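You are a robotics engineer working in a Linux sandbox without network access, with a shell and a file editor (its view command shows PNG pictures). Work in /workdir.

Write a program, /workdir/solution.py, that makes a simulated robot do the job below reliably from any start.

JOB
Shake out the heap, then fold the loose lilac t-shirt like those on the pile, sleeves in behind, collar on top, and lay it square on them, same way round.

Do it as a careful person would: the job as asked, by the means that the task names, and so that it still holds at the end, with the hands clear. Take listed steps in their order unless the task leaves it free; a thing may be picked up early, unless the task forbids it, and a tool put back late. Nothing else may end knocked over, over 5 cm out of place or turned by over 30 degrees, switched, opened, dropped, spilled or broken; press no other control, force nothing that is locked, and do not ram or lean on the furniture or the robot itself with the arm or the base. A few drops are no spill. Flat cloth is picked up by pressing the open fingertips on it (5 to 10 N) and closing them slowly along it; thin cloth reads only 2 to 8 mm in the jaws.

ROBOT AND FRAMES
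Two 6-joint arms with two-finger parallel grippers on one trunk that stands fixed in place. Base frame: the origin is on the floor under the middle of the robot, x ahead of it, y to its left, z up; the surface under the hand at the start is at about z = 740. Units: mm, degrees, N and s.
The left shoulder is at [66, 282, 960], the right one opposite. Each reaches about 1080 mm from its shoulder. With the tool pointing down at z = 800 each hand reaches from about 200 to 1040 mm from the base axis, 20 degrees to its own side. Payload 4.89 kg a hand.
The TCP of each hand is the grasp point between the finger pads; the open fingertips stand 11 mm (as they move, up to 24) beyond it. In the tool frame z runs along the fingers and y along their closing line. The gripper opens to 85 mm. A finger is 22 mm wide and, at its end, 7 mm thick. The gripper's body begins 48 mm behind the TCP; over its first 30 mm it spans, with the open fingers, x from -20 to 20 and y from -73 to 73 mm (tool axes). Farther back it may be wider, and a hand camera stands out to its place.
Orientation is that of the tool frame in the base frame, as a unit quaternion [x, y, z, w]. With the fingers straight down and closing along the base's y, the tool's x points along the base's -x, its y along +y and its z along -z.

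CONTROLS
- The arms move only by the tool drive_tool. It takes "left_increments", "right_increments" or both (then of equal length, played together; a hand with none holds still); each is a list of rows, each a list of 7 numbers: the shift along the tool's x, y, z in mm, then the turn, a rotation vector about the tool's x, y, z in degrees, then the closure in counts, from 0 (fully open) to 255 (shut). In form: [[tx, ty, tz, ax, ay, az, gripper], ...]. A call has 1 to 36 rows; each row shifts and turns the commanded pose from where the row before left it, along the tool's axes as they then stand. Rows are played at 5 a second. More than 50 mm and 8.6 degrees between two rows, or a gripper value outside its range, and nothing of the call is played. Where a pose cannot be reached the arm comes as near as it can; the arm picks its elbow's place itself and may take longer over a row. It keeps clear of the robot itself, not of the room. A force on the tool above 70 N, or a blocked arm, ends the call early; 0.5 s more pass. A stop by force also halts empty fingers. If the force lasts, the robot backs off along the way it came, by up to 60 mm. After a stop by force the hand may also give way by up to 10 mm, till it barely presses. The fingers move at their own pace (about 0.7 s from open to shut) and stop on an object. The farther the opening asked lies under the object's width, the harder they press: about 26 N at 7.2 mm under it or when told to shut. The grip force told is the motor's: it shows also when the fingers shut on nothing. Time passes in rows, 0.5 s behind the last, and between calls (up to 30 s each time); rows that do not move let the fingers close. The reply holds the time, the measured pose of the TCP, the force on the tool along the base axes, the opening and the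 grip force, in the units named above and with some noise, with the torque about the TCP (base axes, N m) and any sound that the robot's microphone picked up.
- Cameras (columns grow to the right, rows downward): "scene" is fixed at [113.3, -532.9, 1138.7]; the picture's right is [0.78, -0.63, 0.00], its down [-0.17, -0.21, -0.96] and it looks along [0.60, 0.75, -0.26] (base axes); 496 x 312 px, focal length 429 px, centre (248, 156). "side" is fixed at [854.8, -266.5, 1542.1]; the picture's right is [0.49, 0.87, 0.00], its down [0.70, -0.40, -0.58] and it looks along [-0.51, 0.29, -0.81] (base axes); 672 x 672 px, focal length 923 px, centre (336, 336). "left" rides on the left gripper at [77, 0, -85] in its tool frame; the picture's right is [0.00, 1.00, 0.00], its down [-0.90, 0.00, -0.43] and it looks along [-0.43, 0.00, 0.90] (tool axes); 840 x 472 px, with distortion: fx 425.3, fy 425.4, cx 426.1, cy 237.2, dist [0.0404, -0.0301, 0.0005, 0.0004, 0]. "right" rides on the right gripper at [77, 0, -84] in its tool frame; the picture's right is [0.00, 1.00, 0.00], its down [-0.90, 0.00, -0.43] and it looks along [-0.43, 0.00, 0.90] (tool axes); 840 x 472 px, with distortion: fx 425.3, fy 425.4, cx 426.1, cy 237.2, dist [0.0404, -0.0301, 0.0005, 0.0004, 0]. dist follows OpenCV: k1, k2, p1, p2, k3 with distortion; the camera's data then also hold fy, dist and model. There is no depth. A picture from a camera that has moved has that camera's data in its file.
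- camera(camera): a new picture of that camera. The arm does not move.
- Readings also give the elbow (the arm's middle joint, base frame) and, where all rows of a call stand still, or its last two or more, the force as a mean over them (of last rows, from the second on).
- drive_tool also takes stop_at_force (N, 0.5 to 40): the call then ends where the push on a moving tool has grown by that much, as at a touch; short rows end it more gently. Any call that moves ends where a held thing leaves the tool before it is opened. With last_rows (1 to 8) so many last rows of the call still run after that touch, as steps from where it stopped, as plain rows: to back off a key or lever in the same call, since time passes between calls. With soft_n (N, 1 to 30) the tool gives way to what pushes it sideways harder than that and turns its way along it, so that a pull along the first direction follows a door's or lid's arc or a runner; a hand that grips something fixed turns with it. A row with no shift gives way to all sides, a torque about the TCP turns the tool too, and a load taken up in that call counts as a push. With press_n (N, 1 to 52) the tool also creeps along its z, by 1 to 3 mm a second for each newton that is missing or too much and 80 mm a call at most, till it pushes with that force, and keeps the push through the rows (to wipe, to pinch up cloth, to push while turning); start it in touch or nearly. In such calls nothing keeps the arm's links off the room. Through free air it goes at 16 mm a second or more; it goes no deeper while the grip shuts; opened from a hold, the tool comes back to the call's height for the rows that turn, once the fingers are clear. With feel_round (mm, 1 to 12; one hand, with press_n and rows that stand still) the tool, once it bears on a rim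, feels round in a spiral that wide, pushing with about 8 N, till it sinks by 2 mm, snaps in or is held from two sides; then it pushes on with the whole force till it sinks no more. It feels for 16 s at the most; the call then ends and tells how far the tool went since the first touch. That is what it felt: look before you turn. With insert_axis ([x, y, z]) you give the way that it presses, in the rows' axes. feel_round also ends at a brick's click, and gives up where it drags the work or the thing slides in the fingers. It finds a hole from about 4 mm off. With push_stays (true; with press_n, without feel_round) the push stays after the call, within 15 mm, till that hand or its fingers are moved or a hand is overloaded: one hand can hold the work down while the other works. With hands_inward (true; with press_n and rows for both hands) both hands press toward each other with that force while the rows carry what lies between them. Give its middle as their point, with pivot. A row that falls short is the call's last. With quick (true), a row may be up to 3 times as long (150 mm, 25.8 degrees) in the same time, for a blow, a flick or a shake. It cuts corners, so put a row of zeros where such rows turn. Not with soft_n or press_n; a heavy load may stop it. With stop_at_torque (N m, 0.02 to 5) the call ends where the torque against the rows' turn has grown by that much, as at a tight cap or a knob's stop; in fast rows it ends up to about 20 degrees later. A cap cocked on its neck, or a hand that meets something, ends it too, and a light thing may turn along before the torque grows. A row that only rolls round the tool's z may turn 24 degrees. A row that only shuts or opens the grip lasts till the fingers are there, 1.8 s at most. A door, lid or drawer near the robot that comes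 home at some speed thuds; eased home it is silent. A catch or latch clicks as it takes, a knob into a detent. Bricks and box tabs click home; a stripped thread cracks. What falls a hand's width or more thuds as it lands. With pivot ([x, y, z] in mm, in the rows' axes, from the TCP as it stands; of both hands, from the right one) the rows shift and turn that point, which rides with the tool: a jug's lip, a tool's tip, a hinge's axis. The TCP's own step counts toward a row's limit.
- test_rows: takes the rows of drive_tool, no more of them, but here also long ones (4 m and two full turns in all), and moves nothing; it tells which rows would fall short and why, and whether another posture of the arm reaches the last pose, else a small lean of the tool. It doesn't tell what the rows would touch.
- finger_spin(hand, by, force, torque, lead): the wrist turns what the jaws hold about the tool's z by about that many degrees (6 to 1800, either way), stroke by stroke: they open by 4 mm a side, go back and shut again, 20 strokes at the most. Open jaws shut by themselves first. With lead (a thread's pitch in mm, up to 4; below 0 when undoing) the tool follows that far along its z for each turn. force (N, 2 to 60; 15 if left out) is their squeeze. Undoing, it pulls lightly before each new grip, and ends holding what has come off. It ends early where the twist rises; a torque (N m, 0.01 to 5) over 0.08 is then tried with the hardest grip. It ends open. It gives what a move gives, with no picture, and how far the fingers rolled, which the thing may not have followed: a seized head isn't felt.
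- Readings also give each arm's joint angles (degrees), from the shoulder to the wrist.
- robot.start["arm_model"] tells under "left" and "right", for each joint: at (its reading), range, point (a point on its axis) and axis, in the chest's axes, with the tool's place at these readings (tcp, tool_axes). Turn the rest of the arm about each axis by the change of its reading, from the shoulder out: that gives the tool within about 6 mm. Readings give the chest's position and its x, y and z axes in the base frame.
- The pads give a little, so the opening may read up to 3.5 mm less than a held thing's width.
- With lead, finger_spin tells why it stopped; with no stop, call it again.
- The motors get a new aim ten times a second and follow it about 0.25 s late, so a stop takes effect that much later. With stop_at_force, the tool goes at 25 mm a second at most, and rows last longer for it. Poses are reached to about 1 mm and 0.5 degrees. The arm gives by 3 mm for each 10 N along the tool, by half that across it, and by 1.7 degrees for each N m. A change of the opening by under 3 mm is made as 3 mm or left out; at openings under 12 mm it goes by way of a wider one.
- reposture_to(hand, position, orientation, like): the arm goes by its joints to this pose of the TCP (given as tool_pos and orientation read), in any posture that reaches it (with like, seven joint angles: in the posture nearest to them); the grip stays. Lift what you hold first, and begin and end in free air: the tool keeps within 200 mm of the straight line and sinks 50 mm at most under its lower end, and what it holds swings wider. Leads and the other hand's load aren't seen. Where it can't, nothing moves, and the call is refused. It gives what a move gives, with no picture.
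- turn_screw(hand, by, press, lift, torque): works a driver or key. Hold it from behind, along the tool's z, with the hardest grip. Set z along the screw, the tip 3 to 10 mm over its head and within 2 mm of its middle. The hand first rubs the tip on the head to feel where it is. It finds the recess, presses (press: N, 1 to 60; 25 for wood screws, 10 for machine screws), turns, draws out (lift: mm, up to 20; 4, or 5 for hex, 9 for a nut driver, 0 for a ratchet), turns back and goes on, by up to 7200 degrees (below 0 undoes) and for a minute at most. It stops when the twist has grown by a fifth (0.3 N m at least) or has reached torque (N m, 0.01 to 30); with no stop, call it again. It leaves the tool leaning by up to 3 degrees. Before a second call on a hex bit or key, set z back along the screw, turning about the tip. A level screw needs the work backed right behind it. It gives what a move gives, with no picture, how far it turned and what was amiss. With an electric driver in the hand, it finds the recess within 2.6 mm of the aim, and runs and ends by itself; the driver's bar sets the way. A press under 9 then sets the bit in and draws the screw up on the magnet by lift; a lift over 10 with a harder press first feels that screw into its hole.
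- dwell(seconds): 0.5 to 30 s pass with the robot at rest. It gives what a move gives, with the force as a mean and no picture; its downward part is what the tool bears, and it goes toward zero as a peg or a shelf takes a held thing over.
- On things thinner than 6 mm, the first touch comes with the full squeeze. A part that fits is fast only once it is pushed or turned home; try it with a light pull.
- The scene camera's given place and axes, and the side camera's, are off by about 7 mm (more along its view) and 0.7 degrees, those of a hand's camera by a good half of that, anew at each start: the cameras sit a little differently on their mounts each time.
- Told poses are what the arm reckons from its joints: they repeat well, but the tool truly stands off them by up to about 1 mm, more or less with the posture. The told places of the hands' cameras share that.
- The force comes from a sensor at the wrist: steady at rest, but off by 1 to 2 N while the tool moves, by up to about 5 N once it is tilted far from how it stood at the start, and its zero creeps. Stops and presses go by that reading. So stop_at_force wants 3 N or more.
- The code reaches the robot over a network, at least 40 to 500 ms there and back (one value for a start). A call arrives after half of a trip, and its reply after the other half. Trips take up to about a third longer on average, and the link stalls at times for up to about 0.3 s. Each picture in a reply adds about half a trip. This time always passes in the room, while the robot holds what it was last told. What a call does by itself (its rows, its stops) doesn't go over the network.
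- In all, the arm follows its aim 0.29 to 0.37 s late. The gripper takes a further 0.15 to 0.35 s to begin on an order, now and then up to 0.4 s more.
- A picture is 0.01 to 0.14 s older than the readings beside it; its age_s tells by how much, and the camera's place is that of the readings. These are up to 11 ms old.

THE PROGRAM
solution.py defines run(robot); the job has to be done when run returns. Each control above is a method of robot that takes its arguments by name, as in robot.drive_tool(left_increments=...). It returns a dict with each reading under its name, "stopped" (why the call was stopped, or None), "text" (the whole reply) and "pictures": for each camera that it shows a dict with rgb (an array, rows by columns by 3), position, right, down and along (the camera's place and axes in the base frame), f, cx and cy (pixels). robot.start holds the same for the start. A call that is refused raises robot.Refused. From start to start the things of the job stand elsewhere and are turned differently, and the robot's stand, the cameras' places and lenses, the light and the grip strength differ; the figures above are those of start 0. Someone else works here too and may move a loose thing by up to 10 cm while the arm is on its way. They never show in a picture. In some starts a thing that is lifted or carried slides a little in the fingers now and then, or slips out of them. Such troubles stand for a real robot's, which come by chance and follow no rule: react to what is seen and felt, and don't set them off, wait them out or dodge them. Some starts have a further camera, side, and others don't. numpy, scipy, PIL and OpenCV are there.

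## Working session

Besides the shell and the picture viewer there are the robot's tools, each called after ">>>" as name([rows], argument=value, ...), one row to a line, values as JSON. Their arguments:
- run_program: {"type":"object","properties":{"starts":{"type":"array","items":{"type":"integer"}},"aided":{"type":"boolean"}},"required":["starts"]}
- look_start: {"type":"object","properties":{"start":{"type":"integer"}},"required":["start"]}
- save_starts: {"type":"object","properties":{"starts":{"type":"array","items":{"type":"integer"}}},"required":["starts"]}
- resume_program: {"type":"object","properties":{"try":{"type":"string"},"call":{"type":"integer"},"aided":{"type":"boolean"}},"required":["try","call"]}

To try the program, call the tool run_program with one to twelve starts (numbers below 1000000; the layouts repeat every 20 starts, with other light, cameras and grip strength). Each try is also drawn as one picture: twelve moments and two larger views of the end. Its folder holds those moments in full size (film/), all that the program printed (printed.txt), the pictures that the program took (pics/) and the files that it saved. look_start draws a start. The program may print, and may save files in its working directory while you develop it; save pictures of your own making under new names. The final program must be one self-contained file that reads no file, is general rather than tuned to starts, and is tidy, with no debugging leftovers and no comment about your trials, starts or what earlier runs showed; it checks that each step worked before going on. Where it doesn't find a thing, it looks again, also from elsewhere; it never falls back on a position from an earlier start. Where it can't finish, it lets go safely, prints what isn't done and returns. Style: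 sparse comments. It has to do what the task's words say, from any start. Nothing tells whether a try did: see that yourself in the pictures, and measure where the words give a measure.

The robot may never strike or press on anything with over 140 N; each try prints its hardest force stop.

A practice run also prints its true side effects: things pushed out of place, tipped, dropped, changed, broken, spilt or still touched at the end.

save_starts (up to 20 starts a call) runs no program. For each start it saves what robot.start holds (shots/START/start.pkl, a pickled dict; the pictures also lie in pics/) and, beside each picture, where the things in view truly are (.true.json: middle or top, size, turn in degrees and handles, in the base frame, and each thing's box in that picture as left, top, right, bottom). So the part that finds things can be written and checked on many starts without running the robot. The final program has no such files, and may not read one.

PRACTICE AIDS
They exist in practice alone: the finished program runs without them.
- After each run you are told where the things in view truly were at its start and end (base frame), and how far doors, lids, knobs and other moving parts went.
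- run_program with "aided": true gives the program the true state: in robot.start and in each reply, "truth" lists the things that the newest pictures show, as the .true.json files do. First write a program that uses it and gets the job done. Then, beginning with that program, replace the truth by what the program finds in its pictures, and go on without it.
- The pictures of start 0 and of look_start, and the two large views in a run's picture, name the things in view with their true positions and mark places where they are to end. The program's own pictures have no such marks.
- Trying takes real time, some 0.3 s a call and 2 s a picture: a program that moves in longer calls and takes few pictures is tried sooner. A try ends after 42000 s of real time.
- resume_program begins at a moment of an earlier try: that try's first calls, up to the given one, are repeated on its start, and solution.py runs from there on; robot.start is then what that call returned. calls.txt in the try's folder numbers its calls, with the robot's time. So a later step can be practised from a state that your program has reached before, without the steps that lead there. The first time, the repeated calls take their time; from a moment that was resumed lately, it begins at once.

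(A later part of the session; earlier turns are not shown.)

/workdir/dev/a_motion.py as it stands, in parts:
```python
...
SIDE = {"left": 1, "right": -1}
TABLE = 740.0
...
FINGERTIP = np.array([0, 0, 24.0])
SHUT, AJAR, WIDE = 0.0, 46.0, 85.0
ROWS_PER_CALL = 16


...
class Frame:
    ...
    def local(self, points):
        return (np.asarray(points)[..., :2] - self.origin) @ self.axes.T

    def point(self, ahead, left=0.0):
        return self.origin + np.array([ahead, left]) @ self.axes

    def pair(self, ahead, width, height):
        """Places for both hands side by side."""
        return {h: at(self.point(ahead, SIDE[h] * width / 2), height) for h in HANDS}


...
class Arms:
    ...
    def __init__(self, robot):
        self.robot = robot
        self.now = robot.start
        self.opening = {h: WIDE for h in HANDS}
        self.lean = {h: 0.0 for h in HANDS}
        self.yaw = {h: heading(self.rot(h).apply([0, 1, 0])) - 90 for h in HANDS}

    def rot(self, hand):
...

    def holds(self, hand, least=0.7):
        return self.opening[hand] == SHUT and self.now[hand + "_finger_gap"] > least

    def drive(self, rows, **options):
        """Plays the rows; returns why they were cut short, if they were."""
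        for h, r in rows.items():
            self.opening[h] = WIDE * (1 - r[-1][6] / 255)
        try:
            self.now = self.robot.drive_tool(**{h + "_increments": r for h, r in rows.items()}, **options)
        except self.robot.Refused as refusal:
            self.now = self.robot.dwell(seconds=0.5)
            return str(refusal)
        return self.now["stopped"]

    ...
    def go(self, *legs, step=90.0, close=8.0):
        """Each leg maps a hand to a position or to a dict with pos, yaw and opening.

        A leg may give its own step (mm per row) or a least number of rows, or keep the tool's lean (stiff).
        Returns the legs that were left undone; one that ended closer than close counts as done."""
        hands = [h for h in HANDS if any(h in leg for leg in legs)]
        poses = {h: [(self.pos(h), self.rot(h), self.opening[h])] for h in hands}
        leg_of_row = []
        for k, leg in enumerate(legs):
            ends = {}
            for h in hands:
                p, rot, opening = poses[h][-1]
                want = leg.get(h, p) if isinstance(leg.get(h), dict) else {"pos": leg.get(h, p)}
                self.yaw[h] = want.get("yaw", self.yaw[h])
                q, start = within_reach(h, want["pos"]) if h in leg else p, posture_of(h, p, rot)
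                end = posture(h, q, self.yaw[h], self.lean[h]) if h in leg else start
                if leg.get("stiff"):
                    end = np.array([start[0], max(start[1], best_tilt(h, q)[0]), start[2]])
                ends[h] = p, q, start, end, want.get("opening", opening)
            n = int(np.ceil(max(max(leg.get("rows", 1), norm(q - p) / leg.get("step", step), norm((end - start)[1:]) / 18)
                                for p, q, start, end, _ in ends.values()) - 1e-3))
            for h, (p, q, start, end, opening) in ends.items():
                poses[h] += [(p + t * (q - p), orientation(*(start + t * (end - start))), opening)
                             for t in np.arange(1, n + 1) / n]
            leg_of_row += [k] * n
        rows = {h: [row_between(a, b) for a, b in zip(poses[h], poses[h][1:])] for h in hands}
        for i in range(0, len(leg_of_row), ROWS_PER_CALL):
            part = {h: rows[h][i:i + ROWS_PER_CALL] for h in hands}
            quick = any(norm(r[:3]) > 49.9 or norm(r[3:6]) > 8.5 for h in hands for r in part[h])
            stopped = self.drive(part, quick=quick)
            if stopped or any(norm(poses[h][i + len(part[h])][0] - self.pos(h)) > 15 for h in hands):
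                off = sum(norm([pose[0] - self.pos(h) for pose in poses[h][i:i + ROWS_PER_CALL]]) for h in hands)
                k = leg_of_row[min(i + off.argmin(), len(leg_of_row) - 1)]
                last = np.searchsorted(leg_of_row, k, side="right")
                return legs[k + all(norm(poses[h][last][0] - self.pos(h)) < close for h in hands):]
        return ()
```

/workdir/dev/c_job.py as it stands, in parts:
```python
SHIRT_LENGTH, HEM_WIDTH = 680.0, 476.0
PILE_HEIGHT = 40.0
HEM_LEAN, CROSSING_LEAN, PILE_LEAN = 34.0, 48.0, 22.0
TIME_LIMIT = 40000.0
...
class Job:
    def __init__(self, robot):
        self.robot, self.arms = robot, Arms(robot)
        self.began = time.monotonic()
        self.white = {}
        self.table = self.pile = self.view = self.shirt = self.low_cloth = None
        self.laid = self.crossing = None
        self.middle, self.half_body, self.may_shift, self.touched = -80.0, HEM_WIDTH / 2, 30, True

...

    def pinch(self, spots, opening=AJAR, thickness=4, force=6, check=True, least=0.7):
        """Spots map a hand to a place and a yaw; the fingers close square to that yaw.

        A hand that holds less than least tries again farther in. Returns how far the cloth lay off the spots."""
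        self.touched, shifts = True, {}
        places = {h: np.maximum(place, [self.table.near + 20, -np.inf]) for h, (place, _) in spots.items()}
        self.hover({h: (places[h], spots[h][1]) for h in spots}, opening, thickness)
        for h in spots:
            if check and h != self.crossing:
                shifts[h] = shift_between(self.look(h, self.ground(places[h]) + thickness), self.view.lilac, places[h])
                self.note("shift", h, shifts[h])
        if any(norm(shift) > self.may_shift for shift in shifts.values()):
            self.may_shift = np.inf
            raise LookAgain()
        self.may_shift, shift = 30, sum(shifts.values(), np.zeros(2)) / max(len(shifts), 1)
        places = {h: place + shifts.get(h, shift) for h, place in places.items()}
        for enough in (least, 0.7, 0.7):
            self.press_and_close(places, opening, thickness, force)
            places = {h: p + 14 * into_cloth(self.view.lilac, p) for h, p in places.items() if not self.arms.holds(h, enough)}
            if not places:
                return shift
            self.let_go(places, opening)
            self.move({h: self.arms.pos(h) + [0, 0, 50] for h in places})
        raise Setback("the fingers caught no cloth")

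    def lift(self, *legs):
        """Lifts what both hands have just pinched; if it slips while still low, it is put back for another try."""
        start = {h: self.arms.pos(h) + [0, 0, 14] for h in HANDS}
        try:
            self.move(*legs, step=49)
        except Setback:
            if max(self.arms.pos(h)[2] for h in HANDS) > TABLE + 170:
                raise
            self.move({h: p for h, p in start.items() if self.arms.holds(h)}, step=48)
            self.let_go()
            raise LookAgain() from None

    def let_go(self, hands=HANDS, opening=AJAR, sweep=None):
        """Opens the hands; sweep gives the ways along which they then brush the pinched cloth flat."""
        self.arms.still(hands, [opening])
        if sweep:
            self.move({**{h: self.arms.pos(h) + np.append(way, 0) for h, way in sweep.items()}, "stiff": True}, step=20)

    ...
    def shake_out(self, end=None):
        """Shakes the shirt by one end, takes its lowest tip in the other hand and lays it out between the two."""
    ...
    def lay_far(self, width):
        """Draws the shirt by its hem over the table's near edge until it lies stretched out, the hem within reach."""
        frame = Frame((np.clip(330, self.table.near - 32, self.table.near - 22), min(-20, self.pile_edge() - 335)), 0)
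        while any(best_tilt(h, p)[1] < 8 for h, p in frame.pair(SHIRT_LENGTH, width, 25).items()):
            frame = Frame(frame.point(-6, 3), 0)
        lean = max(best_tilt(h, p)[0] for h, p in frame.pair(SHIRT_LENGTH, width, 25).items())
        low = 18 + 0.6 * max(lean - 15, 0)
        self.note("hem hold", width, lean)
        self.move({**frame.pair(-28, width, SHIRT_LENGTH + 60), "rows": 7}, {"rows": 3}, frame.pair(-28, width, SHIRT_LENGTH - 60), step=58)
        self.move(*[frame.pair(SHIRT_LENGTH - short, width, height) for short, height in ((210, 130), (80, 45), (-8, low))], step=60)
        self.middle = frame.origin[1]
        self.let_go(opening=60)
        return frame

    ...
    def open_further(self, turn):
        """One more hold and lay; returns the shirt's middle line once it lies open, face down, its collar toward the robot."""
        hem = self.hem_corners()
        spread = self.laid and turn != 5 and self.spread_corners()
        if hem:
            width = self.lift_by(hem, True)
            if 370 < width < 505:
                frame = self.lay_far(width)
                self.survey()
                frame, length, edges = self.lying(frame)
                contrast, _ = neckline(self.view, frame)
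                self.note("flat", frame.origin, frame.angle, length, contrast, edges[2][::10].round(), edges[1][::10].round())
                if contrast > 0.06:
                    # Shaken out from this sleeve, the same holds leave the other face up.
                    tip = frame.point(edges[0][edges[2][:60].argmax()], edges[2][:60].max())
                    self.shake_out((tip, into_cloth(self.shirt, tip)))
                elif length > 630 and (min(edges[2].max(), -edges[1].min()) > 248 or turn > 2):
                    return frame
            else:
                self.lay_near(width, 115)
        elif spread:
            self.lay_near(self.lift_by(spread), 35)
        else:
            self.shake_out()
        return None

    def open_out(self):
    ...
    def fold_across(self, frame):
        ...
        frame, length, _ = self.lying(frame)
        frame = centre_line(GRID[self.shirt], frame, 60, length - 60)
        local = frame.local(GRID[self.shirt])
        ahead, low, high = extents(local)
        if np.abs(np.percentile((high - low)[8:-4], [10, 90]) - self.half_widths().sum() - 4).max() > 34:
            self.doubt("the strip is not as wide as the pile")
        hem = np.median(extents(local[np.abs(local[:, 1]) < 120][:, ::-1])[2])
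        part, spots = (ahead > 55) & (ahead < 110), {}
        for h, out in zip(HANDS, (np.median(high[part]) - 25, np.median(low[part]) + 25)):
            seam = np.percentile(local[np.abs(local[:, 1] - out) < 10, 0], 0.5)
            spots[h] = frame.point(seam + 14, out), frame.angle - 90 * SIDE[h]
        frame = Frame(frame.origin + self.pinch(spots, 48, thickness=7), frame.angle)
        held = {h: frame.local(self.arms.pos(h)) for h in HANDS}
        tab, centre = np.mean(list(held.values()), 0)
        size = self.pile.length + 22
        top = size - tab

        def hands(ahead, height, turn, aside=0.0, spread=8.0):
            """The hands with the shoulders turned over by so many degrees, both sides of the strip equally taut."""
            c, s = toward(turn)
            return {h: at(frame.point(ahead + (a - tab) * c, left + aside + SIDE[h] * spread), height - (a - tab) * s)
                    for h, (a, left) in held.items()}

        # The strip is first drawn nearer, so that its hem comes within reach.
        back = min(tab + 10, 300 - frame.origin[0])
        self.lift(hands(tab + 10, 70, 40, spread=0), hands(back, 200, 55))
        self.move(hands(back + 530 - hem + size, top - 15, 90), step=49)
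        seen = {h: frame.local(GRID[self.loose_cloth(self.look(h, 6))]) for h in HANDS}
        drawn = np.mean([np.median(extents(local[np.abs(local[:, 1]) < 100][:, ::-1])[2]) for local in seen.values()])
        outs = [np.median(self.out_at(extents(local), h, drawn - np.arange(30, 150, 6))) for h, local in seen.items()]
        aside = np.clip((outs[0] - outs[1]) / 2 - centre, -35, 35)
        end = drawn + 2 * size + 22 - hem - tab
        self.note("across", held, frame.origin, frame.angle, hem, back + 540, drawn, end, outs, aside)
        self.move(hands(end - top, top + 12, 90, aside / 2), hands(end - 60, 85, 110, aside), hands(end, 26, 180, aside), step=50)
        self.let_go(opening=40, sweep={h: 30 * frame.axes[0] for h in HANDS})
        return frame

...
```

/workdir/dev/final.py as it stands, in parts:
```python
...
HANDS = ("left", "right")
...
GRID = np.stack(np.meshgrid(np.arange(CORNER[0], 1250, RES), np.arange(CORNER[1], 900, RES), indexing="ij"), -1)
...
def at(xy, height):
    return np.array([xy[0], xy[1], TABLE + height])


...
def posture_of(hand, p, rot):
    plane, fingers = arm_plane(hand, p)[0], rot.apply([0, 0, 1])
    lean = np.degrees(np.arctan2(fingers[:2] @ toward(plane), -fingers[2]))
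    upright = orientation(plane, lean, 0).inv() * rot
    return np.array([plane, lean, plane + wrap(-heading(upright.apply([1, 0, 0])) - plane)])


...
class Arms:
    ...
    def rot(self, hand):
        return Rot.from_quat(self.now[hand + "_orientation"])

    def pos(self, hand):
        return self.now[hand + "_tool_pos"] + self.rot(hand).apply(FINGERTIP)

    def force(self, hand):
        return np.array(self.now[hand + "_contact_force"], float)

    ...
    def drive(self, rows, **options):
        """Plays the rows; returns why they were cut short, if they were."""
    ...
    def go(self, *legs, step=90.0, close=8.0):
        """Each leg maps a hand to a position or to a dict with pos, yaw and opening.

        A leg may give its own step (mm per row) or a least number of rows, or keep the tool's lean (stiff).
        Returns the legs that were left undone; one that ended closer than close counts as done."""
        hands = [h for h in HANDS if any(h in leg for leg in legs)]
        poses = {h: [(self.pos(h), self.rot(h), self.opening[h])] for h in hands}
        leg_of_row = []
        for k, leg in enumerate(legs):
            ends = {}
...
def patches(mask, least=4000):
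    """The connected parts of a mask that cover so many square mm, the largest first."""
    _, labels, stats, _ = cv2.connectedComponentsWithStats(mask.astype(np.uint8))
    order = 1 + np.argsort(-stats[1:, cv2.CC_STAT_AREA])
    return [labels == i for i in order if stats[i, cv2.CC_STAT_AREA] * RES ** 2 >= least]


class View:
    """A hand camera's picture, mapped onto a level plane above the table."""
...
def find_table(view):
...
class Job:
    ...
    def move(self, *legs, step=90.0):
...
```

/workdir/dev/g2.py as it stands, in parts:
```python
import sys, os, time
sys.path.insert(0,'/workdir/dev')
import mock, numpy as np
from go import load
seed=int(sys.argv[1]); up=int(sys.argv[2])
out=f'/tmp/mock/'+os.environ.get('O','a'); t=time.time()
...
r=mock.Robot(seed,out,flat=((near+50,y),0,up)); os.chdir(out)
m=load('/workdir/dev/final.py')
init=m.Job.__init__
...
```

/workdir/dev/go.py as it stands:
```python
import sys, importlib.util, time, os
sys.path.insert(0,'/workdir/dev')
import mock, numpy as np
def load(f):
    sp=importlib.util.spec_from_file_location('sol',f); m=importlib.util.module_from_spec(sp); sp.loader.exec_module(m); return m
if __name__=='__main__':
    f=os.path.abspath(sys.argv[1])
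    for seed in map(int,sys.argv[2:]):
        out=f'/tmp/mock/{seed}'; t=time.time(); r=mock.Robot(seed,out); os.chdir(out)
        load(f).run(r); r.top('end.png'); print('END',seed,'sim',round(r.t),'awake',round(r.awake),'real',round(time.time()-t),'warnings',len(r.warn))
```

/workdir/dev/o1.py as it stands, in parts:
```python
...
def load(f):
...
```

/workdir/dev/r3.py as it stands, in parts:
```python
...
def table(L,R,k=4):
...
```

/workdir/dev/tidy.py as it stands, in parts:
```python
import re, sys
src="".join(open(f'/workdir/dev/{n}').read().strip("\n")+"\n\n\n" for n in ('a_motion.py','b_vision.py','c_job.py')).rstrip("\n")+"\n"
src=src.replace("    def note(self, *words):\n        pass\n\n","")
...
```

View /workdir/dev/m.png

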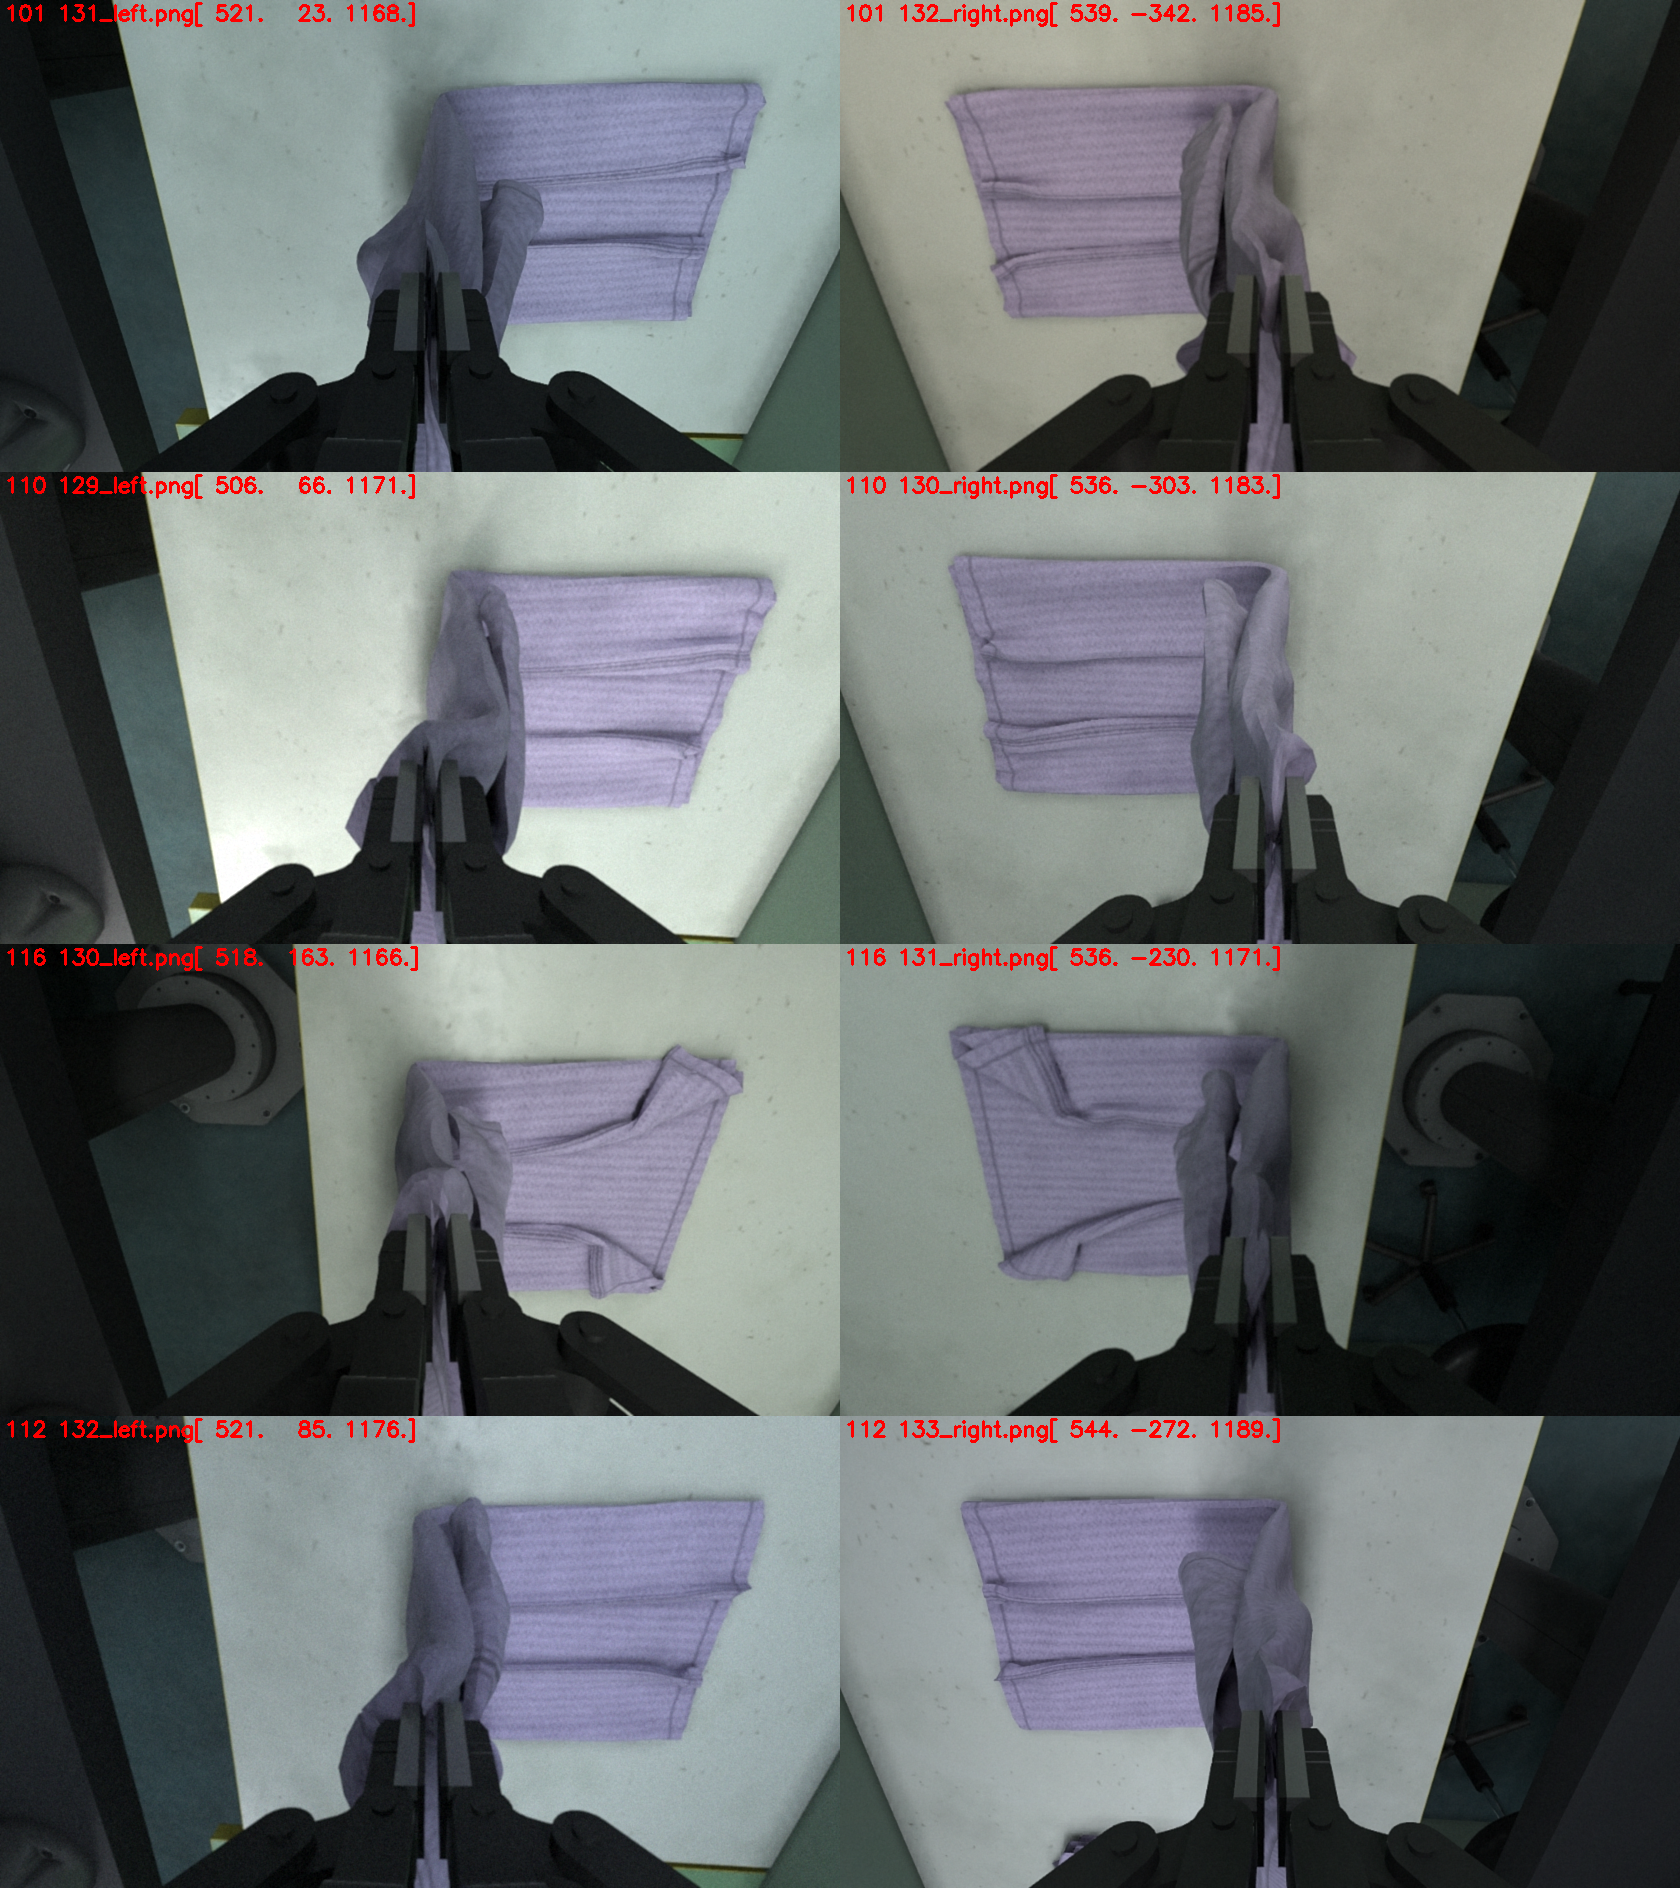

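```bash
cd /workdir/dev; ls ../runs/025_start101/film ../shots/1/pics; grep -n -i "wall" *.py | head; cat > q3.py <<'EOF'
import glob, numpy as np, cv2
from o1 import load
from final import *
for s in (101,110,116,112,103):
    fs=sorted(glob.glob(f'../runs/025_start{s}/pics/*_right.png'))
    for f in fs:
        n=int(f.split('/')[-1][:3]); p=load(f)
        if 130<n<170 and p['position'][2]>1400:
            v=View(p,18); t=find_table(View(p,0))
            m=[m for m in patches(v.lilac&(GRID[...,1]<200),40000)]
            if m:
                P=GRID[m[0]]; print(s,n,t,'x',P[:,0].min(),P[:,0].max(),'y',P[:,1].min(),P[:,1].max())
EOF
python3 q3.py
python3 - <<'EOF'
import cv2,glob,numpy as np
fs=sorted(glob.glob('/workdir/shots/1/pics/*.png'))
ims=[cv2.imread(f) for f in fs if 'scene' in f or 'side' in f]
ims=[cv2.resize(i,None,fx=700/i.shape[0],fy=700/i.shape[0]) for i in ims]
cv2.imwrite('/workdir/dev/m.png',np.hstack(ims))
EOF
```

```text
../runs/025_start101/film:
00_0s.png
01_38s.png
02_66s.png
03_107s.png
04_158s.png
05_224s.png
06_284s.png
07_400s.png
08_557s.png
09_734s.png
10_818s.png
11_923s.png

../shots/1/pics:
000_left.json
000_left.png
000_left.true.json
000_right.json
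000_right.png
000_right.true.json
000_scene.json
000_scene.png
000_scene.true.json
000_side.json
000_side.png
000_side.true.json
mock.py:165:                    if (b[:,0]+b[:,3]).max()>s.near+745: s.note(f'{h} hits the wall')
r1.py:9:    print(k,mock.NEAR[k],c.round(),round(np.degrees(a)),'F short',short('right',far,420),'A short',short('right',sh,75),'S short',short('right',c+140*u-115*n,720),'left near r',round(np.hypot(nl[0]-60,nl[1]-420)),'wall gap',round(mock.NEAR[k]+750-(c+186*u)[0]))
101 140 Table(near=np.float64(248.0), far=np.float64(988.0), right=np.float64(-464.0)) x 578.0 956.0 y -302.0 -2.0
110 137 Table(near=np.float64(256.0), far=np.float64(1008.0), right=np.float64(-464.0)) x 590.0 974.0 y -252.0 34.0
116 138 Table(near=np.float64(412.0), far=np.float64(1146.0), right=np.float64(-426.0)) x 570.0 940.0 y -204.0 98.0
112 140 Table(near=np.float64(300.0), far=np.float64(1040.0), right=np.float64(-412.0)) x 592.0 960.0 y -210.0 64.0
103 139 Table(near=np.float64(258.0), far=np.float64(1004.0), right=np.float64(-464.0)) x 242.0 936.0 y -202.0 92.0
103 159 Table(near=np.float64(258.0), far=np.float64(1004.0), right=np.float64(-464.0)) x 578.0 938.0 y -180.0 96.0
```

View /workdir/dev/m.png

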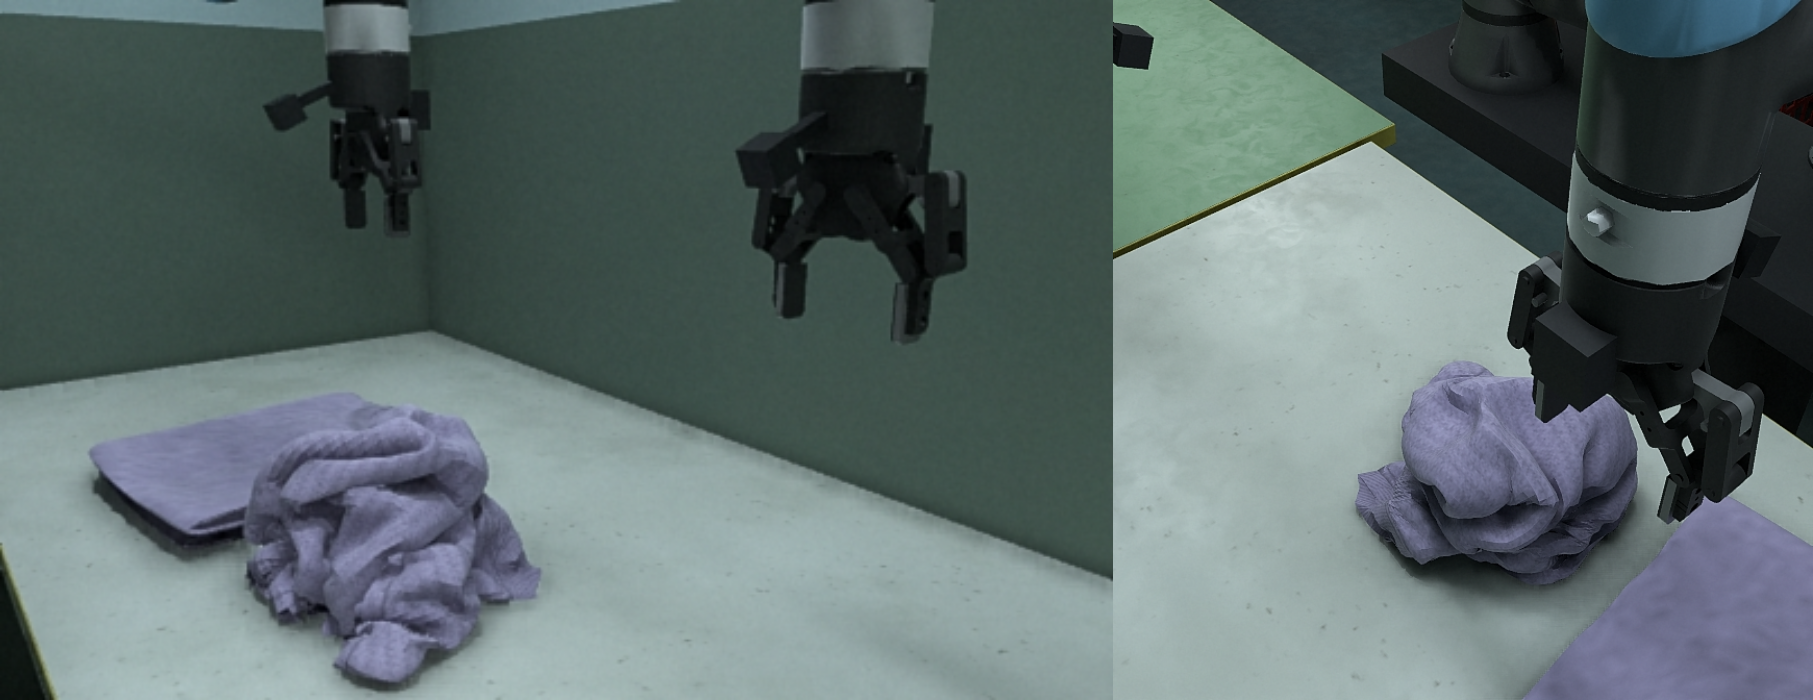

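```bash
cd /workdir/dev; cat final.py > ../solution.py; cat >> ../solution.py <<'EOF'


def run(robot):
    job = Job(robot); a = job.arms
    job.move({"left": at((450, 380), 450), "right": at((450, -150), 450)})
    for x in (275, 255, 240):
        for y in (-75, -110):
            goal = {"left": dict(pos=at((x, y), 200), yaw=-90, opening=0.1), "right": dict(pos=at((x, y - 210), 200), yaw=90, opening=0.1)}
            left = a.go(goal, step=49)
            print(x, y, len(left), a.now["stopped"], [(a.pos(h).round(), posture_of(h, a.pos(h), a.rot(h)).round(), a.force(h)) for h in HANDS])
    job.move({"left": at((450, 380), 450), "right": at((450, -270), 350)})
    for lean, opening in ((0, 1), (0, 40), (18, 40), (18, 85)):
        a.lean["right"] = lean
        job.move({"right": dict(pos=at((880, -300), 180), yaw=90, opening=opening)}, {"rows": 2})
        row = [*map(float, a.rot("right").inv().apply([12, 0, 0])), 0, 0, 0, round(255 * (1 - opening / 85))]
        stopped = a.drive({"right": [row] * 9}, stop_at_force=4)
        print(lean, opening, stopped, a.pos("right").round(), posture_of("right", a.pos("right"), a.rot("right")).round(), a.force("right"))
        job.move({"right": a.pos("right") - [40, 0, 0], "stiff": True})
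EOF
```

```text
(no output)
```

>>> run_program(starts=[1], aided=true)

```text
start 1: the program ran to its end; ended at 43 s after 20 calls; force stops 0; side effects: none; picture: runs/026_start1/film.png
truly, at the start (base frame, mm): lilac t-shirt middle [500.0, 52.0, 784.0], its own corners (two of the hem, then the upper outer ends) [[406.0, 44.0, 744.0], [510.0, 71.0, 742.0], [419.0, -73.0, 752.0], [431.0, 112.0, 741.0]], the middle of its top edge [609.0, 21.0, 745.0], 12% lying open; folded lilac t-shirt middle [536.0, 338.0, 769.0], turned -83.0 degrees; folded lilac t-shirt middle [550.0, 351.0, 749.0], turned -86.0 degrees
truly, at the end (base frame, mm): lilac t-shirt middle [500.0, 52.0, 784.0], its own corners (two of the hem, then the upper outer ends) [[406.0, 44.0, 744.0], [510.0, 71.0, 742.0], [419.0, -73.0, 752.0], [431.0, 112.0, 741.0]], the middle of its top edge [609.0, 21.0, 745.0], 12% lying open
275 -75 0 None [(array([276., -75., 940.]), array([-53.,  -0., -90.]), array([0. , 0.3, 0.2])), (array([ 273., -285.,  941.]), array([ 2., -5., 90.]), array([0.3, 0.8, 0.2]))]
275 -110 0 None [(array([ 275., -110.,  940.]), array([-55.,  -0., -90.]), array([-0.5,  0.4, -0.1])), (array([ 274., -320.,  940.]), array([-8., -9., 90.]), array([-0.1,  1.1,  0.3]))]
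255 -75 0 None [(array([255., -75., 941.]), array([-55.,   0., -90.]), array([-0.5,  0.3, -0.2])), (array([ 255., -285.,  940.]), array([ 2., -9., 90.]), array([0.6, 0.7, 0.7]))]
255 -110 0 None [(array([ 255., -110.,  940.]), array([-57.,  -0., -90.]), array([ 0.3,  0.3, -0.9])), (array([ 255., -319.,  940.]), array([ -8., -14.,  90.]), array([0.2, 1.2, 0.1]))]
240 -75 0 None [(array([240., -75., 940.]), array([-56.,   0., -90.]), array([-0.5,  0.4, -0.4])), (array([ 240., -286.,  939.]), array([  2., -12.,  90.]), array([-0.4,  0.6,  0.4]))]
240 -110 0 None [(array([ 239., -110.,  939.]), array([-58.,  -0., -90.]), array([-0.7,  0.1, -0.1])), (array([ 240., -320.,  940.]), array([ -9., -19.,  90.]), array([0.1, 1.6, 0.3]))]
0 1 stopped in row 6 (right hand): the force on the tool changed by as much as was asked; the commanded pose now lies on the row's line, as far along as the tool got [ 948. -297.  930.] [-0.  6. 90.] [-22.6   1.3 -15.1]
0 40 stopped in row 6 (right hand): the force on the tool changed by as much as was asked; the commanded pose now lies on the row's line, as far along as the tool got [ 941. -297.  922.] [-0.  4. 90.] [-0.4 -0.2 -0.1]
18 40 stopped in row 8 (right hand): the force on the tool changed by as much as was asked; the commanded pose now lies on the row's line, as far along as the tool got [ 966. -300.  921.] [-0. 18. 90.] [ 0.   0.1 -0.4]
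18 85 stopped in row 7 (right hand): the force on the tool changed by as much as was asked; the commanded pose now lies on the row's line, as far along as the tool got [ 949. -300.  921.] [-0. 18. 90.] [-1.3  0.8 -0.5]
```

```bash
cd /workdir/dev; cp final_025.py ../solution.py; cp a_motion.py a_motion_025.py; python3 - <<'EOF'
def sub(f, pairs):
    s=open(f).read()
    for a,b in pairs:
        assert s.count(a)==1,(a,s.count(a))
        s=s.replace(a,b)
    open(f,'w').write(s)
sub('a_motion.py',[
("SHUT, AJAR, WIDE = 0.0, 46.0, 85.0\n","SHUT, AJAR, WIDE = 0.0, 46.0, 85.0\nTHINNEST_HOLD = 1.1\n"),
("        self.lean = {h: 0.0 for h in HANDS}\n","        self.lean = {h: 0.0 for h in HANDS}\n        self.slipped = set()\n"),
("""    def holds(self, hand, least=0.7):
        return self.opening[hand] == SHUT and self.now[hand + "_finger_gap"] > least
""","""    def holds(self, hand, least=THINNEST_HOLD):
        return self.opening[hand] == SHUT and hand not in self.slipped and self.now[hand + "_finger_gap"] > least
"""),
("""            self.opening[h] = WIDE * (1 - r[-1][6] / 255)
""","""            self.opening[h] = WIDE * (1 - r[-1][6] / 255)
            if self.opening[h] > SHUT:
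                self.slipped.discard(h)
"""),
("A leg may give its own step (mm per row) or a least number of rows, or keep the tool's lean (stiff).",
 "A leg may give its own step (mm per row), a least number of rows or a lean, or keep the tool's lean (stiff)."),
("self.yaw[h], self.lean[h]) if h in leg","self.yaw[h], leg.get(\"lean\", self.lean[h])) if h in leg"),
("""            stopped = self.drive(part, quick=quick)
""","""            stopped = self.drive(part, quick=quick) or ""
            self.slipped |= {h for h in hands if "left the tool" in stopped and h + " hand" in stopped}
"""),
])
sub('c_job.py',[
("HEM_LEAN, CROSSING_LEAN, PILE_LEAN = 34.0, 48.0, 22.0","HEM_LEAN, CROSSING_LEAN, PILE_LEAN, WALL_LEAN = 34.0, 48.0, 22.0, 15.0"),
("check=True, least=0.7):","check=True, least=THINNEST_HOLD):"),
("(least, 0.7, 0.7)","(least, THINNEST_HOLD, THINNEST_HOLD)"),
("""            if max(self.arms.pos(h)[2] for h in HANDS) > TABLE + 170:""","""            if max(self.arms.pos(h)[2] for h in HANDS) > TABLE + 225:"""),
("self.table.near - 32, self.table.near - 22)","self.table.near - 32, self.table.near - 18)"),
("""        self.move(*[frame.pair(SHIRT_LENGTH - short, width, height) for short, height in ((210, 130), (80, 45), (-8, low))], step=60)
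""","""        self.move(*[{**frame.pair(SHIRT_LENGTH - short, width, height), "lean": WALL_LEAN}
                    for short, height in ((210, 130), (80, 45), (-8, low))], step=60)
"""),
("""                elif length > 630 and (min(edges[2].max(), -edges[1].min()) > 248 or turn > 2):
                    return frame
""","""                elif length > 630:
                    self.flat_lays += 1
                    sleeves_out = min(edges[2].max(), -edges[1].min()) > 248
                    if sleeves_out or self.flat_lays > 2:
                        return frame
"""),
("""            self.shake_out()
        for turn in range(10):""","""            self.shake_out()
        self.flat_lays = 0
        for turn in range(10):"""),
("self.middle, self.half_body, self.may_shift, self.touched = -80.0, HEM_WIDTH / 2, 30, True",
 "self.middle, self.half_body, self.may_shift, self.flat_lays, self.touched = -80.0, HEM_WIDTH / 2, 30, 0, True"),
("""        for h, out in zip(HANDS, (np.median(high[part]) - 25, np.median(low[part]) + 25)):
            seam = np.percentile(local[np.abs(local[:, 1] - out) < 10, 0], 0.5)
            spots[h] = frame.point(seam + 14, out), frame.angle - 90 * SIDE[h]
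""","""        for h, edge in zip(HANDS, (np.median(high[part]), np.median(low[part]))):
            out = edge - 25 * SIDE[h]
            seam = np.percentile(local[np.abs(local[:, 1] - out) < 10, 0], 0.5)
            corner = np.percentile(local[SIDE[h] * (local[:, 1] - edge) > -12, 0], 0.1)
            on_table = self.table.near + 36 - frame.point(0, out)[0]
            spots[h] = frame.point(np.clip(max(corner + 10, on_table), seam + 14, seam + 24), out), frame.angle - 90 * SIDE[h]
"""),
("""        # The strip is first drawn nearer, so that its hem comes within reach.
        back = min(tab + 10, 300 - frame.origin[0])
""","""        # The strip is first drawn nearer, so that the collar lands within reach and clear of the wall.
        back = min(tab + 10, np.clip(self.table.far - 745, 250, 300) - frame.origin[0])
"""),
("""        end = drawn + 2 * size + 22 - hem - tab
""","""        farthest = self.table.far - 78 - max(frame.point(0, left)[0] for _, left in held.values())
        end = min(drawn + 2 * size + 22 - hem - tab, farthest)
"""),
("""        self.move(hands(end - top, top + 12, 90, aside / 2), hands(end - 60, 85, 110, aside), hands(end, 26, 180, aside), step=50)
        self.let_go(opening=40, sweep={h: 30 * frame.axes[0] for h in HANDS})
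""","""        landing = [{**leg, "lean": WALL_LEAN} for leg in (hands(end - 60, 85, 110, aside), hands(end, 26, 180, aside))]
        self.move(hands(end - top, top + 12, 90, aside / 2), *landing, step=50)
        self.let_go(opening=40, sweep={h: min(30, farthest - end) * frame.axes[0] for h in HANDS})
"""),
])
EOF
./mk.sh; python3 tidy.py 19000; grep -h "STOP" ../runs/0[12]*/printed.txt | grep -v "left the tool" | cut -c1-170 | head; sed -n 150,170p mock.py
(O=a python3 g1.py 10 1 > g_a.txt 2>&1 & O=b python3 g2.py 16 1 > g_b.txt 2>&1 & O=c python3 g1.py 7 1 > g_c.txt 2>&1 & O=d python3 g1.py 1 1 > g_d.txt 2>&1 & wait); for k in a b c d; do grep -E "across|END|setback|Error|done|lies|inspect" g_$k.txt | cut -c1-260; done
```

```text
   STOP 66 stopped in row 1 (left hand): the arm was blocked (arm near the other arm); the commanded pose is now the measured one
   STOP 67 stopped in row 1 (left hand): the arm was blocked (arm near the other arm); the commanded pose is now the measured one
   STOP 68 stopped in row 1 (left hand): the arm was blocked (arm near the other arm); the commanded pose is now the measured one
   STOP 38 stopped in row 1 (right hand): the force on the tool passed its limit at 70 N (the readings are from after the stop); the commanded pose is now the measured on
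   STOP 37 stopped in row 1 (right hand): the force on the tool passed its limit at 70 N (the readings are from after the stop); the commanded pose is now the measured on
   STOP 137 stopped in row 21 (left hand): the arm was blocked (arm near the other arm); the commanded pose is now the measured one
   STOP 138 stopped in row 13 (left hand): the arm was blocked (arm near the other arm); the commanded pose is now the measured one
   STOP 16 stopped in row 1 (left hand): the arm was blocked (arm near the other arm); the commanded pose is now the measured one
   STOP 12 stopped in row 7 (right hand): the force on the tool changed by as much as was asked; the commanded pose now lies on the row's line, as far along as the tool g
   STOP 22 stopped in row 7 (left hand): the force on the tool changed by as much as was asked; the commanded pose now lies on the row's line, as far along as the tool go
                    else:
                        P0=arm(h,p,r.as_matrix())[0]
                        if P0: T=max(T,np.abs(P[h]['q']-P0['q']).max()/150)
                    aim[h]=(np.r_[p,r.as_matrix().ravel()],np.r_[q,t.as_matrix().ravel()]); s.cmd[h]=(q,t); s.want[h]=85*(1-row[6]/255)
                if P.get(h) is None: P[h]=arm(h,s.cmd[h][0],s.cmd[h][1].as_matrix())[0]
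            if all(np.abs(v[i,:6]).max()<1e-6 for v in inc.values()): T=max(T,*[abs(s.want[h]-s.gap[h])/120+0.3*(s.want[h]!=s.gap[h]) for h in inc])
            if all(P.values()):
                A,B=balls('left',P['left']),balls('right',P['right'])
                d=(np.linalg.norm(A[:,None,:3]-B[None,:,:3],axis=2)-A[:,3:]-B[:,3]).min()
                if d<120:
                    LR=[(P[h]['p'],P[h]['R']) for h in HANDS]; d,d2=caps.elbow_gap(*LR),caps.gap(*LR)[0]
                    if d<54 or d2<8: s.note('arms near each other %d %d'%(d,d2))
                for h,b in (('left',A),('right',B)):
                    low=min(q[2]-q[3]-s.ground(q) for q in b[b[:,2]<900]) if (b[:,2]<900).any() else 99
                    if low<3: s.note(f'{h} body hits the table {low:.0f}')
                    if (b[:,0]+b[:,3]).max()>s.near+745: s.note(f'{h} hits the wall')
                    p,r=s.cmd[h]; tip=p+r.apply([0,0,ext(s.want[h])])
                    if tip[2]<s.ground(tip)-4: s.note(f'{h} fingertip under the table {tip.round()}')
            s.slipped=None; s.run(round(T/0.005)*0.005,aim)
            if s.slipped: stop=f'stopped in row {i+1} ({s.slipped} hand): the held thing left the tool'
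            if getattr(s,'fine',0) and i%s.fine==0: s.close()
59 t83 r164 across {l:[27. 89.] r:[ 31. -90.]} [ 273.2 -142.4] 3.4 666 520 491 557 [119 115] 2.61 | l [ 480. -33. 1068.] gap 3.2 grip 26 F [ 0.3 -2.4 -0.3] r [ 492. -228. 1064.] gap 3.2 grip 26 F [-0.5 2.5 -0.6]
89 t127 r268 inspect [[ 1.6 7.6] [-15.3 9.9]] 0.0457 -26.9 0.046 [330.3 351.8] -1.46 347 272 | truth [[558, 368, 781], [483, 330, 810], [507, 362, 805], [529, 282, 798]] neck [586.0, 356.0, 786.0] open 0 top 837.0171225106989 corners None centre None
90 t127 r268 setback its collar does not show in the middle | 
END 10 sim 128 awake 61 real 270 warnings 0
Not done: the shirt does not lie neatly folded on the pile (it sticks out over the pile).
END 16 sim 127 real 271 warnings []
59 t84 r163 across {l:[33.3 92.1] r:[ 26.6 -89.9]} [318. -35.7] 2.83 660 521 495 569 [119 117] -0.397 | l [ 535. 75. 1063.] gap 3.2 grip 26 F [-0. -2.2 -0.3] r [ 544. -122. 1069.] gap 3.2 grip 26 F [-1.1 1.8 -0.2]
90 t130 r274 inspect [[ 0.6 -1.9] [-15.3 10.1]] 0.0662 -34.1 0.0513 [397.5 525.6] 2.74 349 274 | truth [[557, 588, 792], [520, 484, 788], [527, 510, 792], [564, 433, 792]] neck [661.0, 540.0, 786.0] open 0 top 833.9868585202289 corners None centre None
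91 t130 r274 setback its collar does not show in the middle | 
END 7 sim 130 awake 64 real 276 warnings 0
58 t82 r156 across {l:[27. 96.6] r:[ 41.2 -105.1]} [ 273.3 -179.5] 1.66 646 530 486 570 [110 117] 1.07 | l [ 515. -68. 1070.] gap 3.2 grip 26 F [ 0.3 -2.5 -0.1] r [ 521. -286. 1055.] gap 3.2 grip 26 F [ 0.3 2.3 -0.2]
88 t127 r266 inspect [[ 1. 23.8] [-6.9 -0.4]] 0.082 -4 0.0647 [358.2 308.2] 7.12 349 275 | truth [[534, 358, 796], [526, 255, 791], [551, 352, 791], [583, 307, 781]] neck [678.0, 359.0, 793.0] open 0 top 833.3501908258881 corners None centre None
89 t127 r266 setback it is wrinkled | 
END 1 sim 127 awake 61 real 268 warnings 0
```

```bash
cd /workdir/dev; sed 's#dev/final.py#dev/final_025.py#' g2.py > g3.py; (O=a python3 g3.py 16 1 > g_a.txt 2>&1 & O=b python3 g3.py 10 1 > g_b.txt 2>&1 &  O=c python3 g2.py 10 1 > g_c.txt 2>&1 & wait); tail -n 2 g_a.txt g_b.txt g_c.txt; diff final_025.py final.py; python3 - <<'EOF'
import cv2,numpy as np
cv2.imwrite('m.png',np.hstack([cv2.imread(f'/tmp/mock/{k}/end.png') for k in 'abc']))
EOF
```

```text
==> g_a.txt <==
Not done: the shirt does not lie neatly folded on the pile (it is wrinkled).
END 16 sim 127 real 175 warnings []

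==> g_b.txt <==
The shirt lies folded on the pile.
END 10 sim 128 real 176 warnings []

==> g_c.txt <==
Not done: the shirt does not lie neatly folded on the pile (its collar does not show in the middle).
END 10 sim 128 real 174 warnings []
14a15
> THINNEST_HOLD = 1.1
19,20c20,21
< HEM_LEAN, CROSSING_LEAN, PILE_LEAN = 34.0, 48.0, 22.0
< TIME_LIMIT = 24000.0
---
> HEM_LEAN, CROSSING_LEAN, PILE_LEAN, WALL_LEAN = 34.0, 48.0, 22.0, 15.0
> TIME_LIMIT = 19000.0
169a171
>         self.slipped = set()
181,182c183,184
<     def holds(self, hand, least=0.7):
<         return self.opening[hand] == SHUT and self.now[hand + "_finger_gap"] > least
---
>     def holds(self, hand, least=THINNEST_HOLD):
>         return self.opening[hand] == SHUT and hand not in self.slipped and self.now[hand + "_finger_gap"] > least
187a190,191
>             if self.opening[h] > SHUT:
>                 self.slipped.discard(h)
202c206
<         A leg may give its own step (mm per row) or a least number of rows, or keep the tool's lean (stiff).
---
>         A leg may give its own step (mm per row), a least number of rows or a lean, or keep the tool's lean (stiff).
214c218
<                 end = posture(h, q, self.yaw[h], self.lean[h]) if h in leg else start
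---
>                 end = posture(h, q, self.yaw[h], leg.get("lean", self.lean[h])) if h in leg else start
228c232,233
<             stopped = self.drive(part, quick=quick)
---
>             stopped = self.drive(part, quick=quick) or ""
>             self.slipped |= {h for h in hands if "left the tool" in stopped and h + " hand" in stopped}
453c458
<         self.middle, self.half_body, self.may_shift, self.touched = -80.0, HEM_WIDTH / 2, 30, True
---
>         self.middle, self.half_body, self.may_shift, self.flat_lays, self.touched = -80.0, HEM_WIDTH / 2, 30, 0, True
576c581
<     def pinch(self, spots, opening=AJAR, thickness=4, force=6, check=True, least=0.7):
---
>     def pinch(self, spots, opening=AJAR, thickness=4, force=6, check=True, least=THINNEST_HOLD):
591c596
<         for enough in (least, 0.7, 0.7):
---
>         for enough in (least, THINNEST_HOLD, THINNEST_HOLD):
606c611
<             if max(self.arms.pos(h)[2] for h in HANDS) > TABLE + 170:
---
>             if max(self.arms.pos(h)[2] for h in HANDS) > TABLE + 225:
716c721
<         frame = Frame((np.clip(330, self.table.near - 32, self.table.near - 22), min(-20, self.pile_edge() - 335)), 0)
---
>         frame = Frame((np.clip(330, self.table.near - 32, self.table.near - 18), min(-20, self.pile_edge() - 335)), 0)
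722c727,728
<         self.move(*[frame.pair(SHIRT_LENGTH - short, width, height) for short, height in ((210, 130), (80, 45), (-8, low))], step=60)
---
>         self.move(*[{**frame.pair(SHIRT_LENGTH - short, width, height), "lean": WALL_LEAN}
>                     for short, height in ((210, 130), (80, 45), (-8, low))], step=60)
786,787c792,796
<                 elif length > 630 and (min(edges[2].max(), -edges[1].min()) > 248 or turn > 2):
<                     return frame
---
>                 elif length > 630:
>                     self.flat_lays += 1
>                     sleeves_out = min(edges[2].max(), -edges[1].min()) > 248
>                     if sleeves_out or self.flat_lays > 2:
>                         return frame
798a808
>         self.flat_lays = 0
900c910,911
<         for h, out in zip(HANDS, (np.median(high[part]) - 25, np.median(low[part]) + 25)):
---
>         for h, edge in zip(HANDS, (np.median(high[part]), np.median(low[part]))):
>             out = edge - 25 * SIDE[h]
902c913,915
<             spots[h] = frame.point(seam + 14, out), frame.angle - 90 * SIDE[h]
---
>             corner = np.percentile(local[SIDE[h] * (local[:, 1] - edge) > -12, 0], 0.1)
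>             on_table = self.table.near + 36 - frame.point(0, out)[0]
>             spots[h] = frame.point(np.clip(max(corner + 10, on_table), seam + 14, seam + 24), out), frame.angle - 90 * SIDE[h]
915,916c928,929
<         # The strip is first drawn nearer, so that its hem comes within reach.
<         back = min(tab + 10, 300 - frame.origin[0])
---
>         # The strip is first drawn nearer, so that the collar lands within reach and clear of the wall.
>         back = min(tab + 10, np.clip(self.table.far - 745, 250, 300) - frame.origin[0])
923,925c936,940
<         end = drawn + 2 * size + 22 - hem - tab
<         self.move(hands(end - top, top + 12, 90, aside / 2), hands(end - 60, 85, 110, aside), hands(end, 26, 180, aside), step=50)
<         self.let_go(opening=40, sweep={h: 30 * frame.axes[0] for h in HANDS})
---
>         farthest = self.table.far - 78 - max(frame.point(0, left)[0] for _, left in held.values())
>         end = min(drawn + 2 * size + 22 - hem - tab, farthest)
>         landing = [{**leg, "lean": WALL_LEAN} for leg in (hands(end - 60, 85, 110, aside), hands(end, 26, 180, aside))]
>         self.move(hands(end - top, top + 12, 90, aside / 2), *landing, step=50)
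>         self.let_go(opening=40, sweep={h: min(30, farthest - end) * frame.axes[0] for h in HANDS})
```

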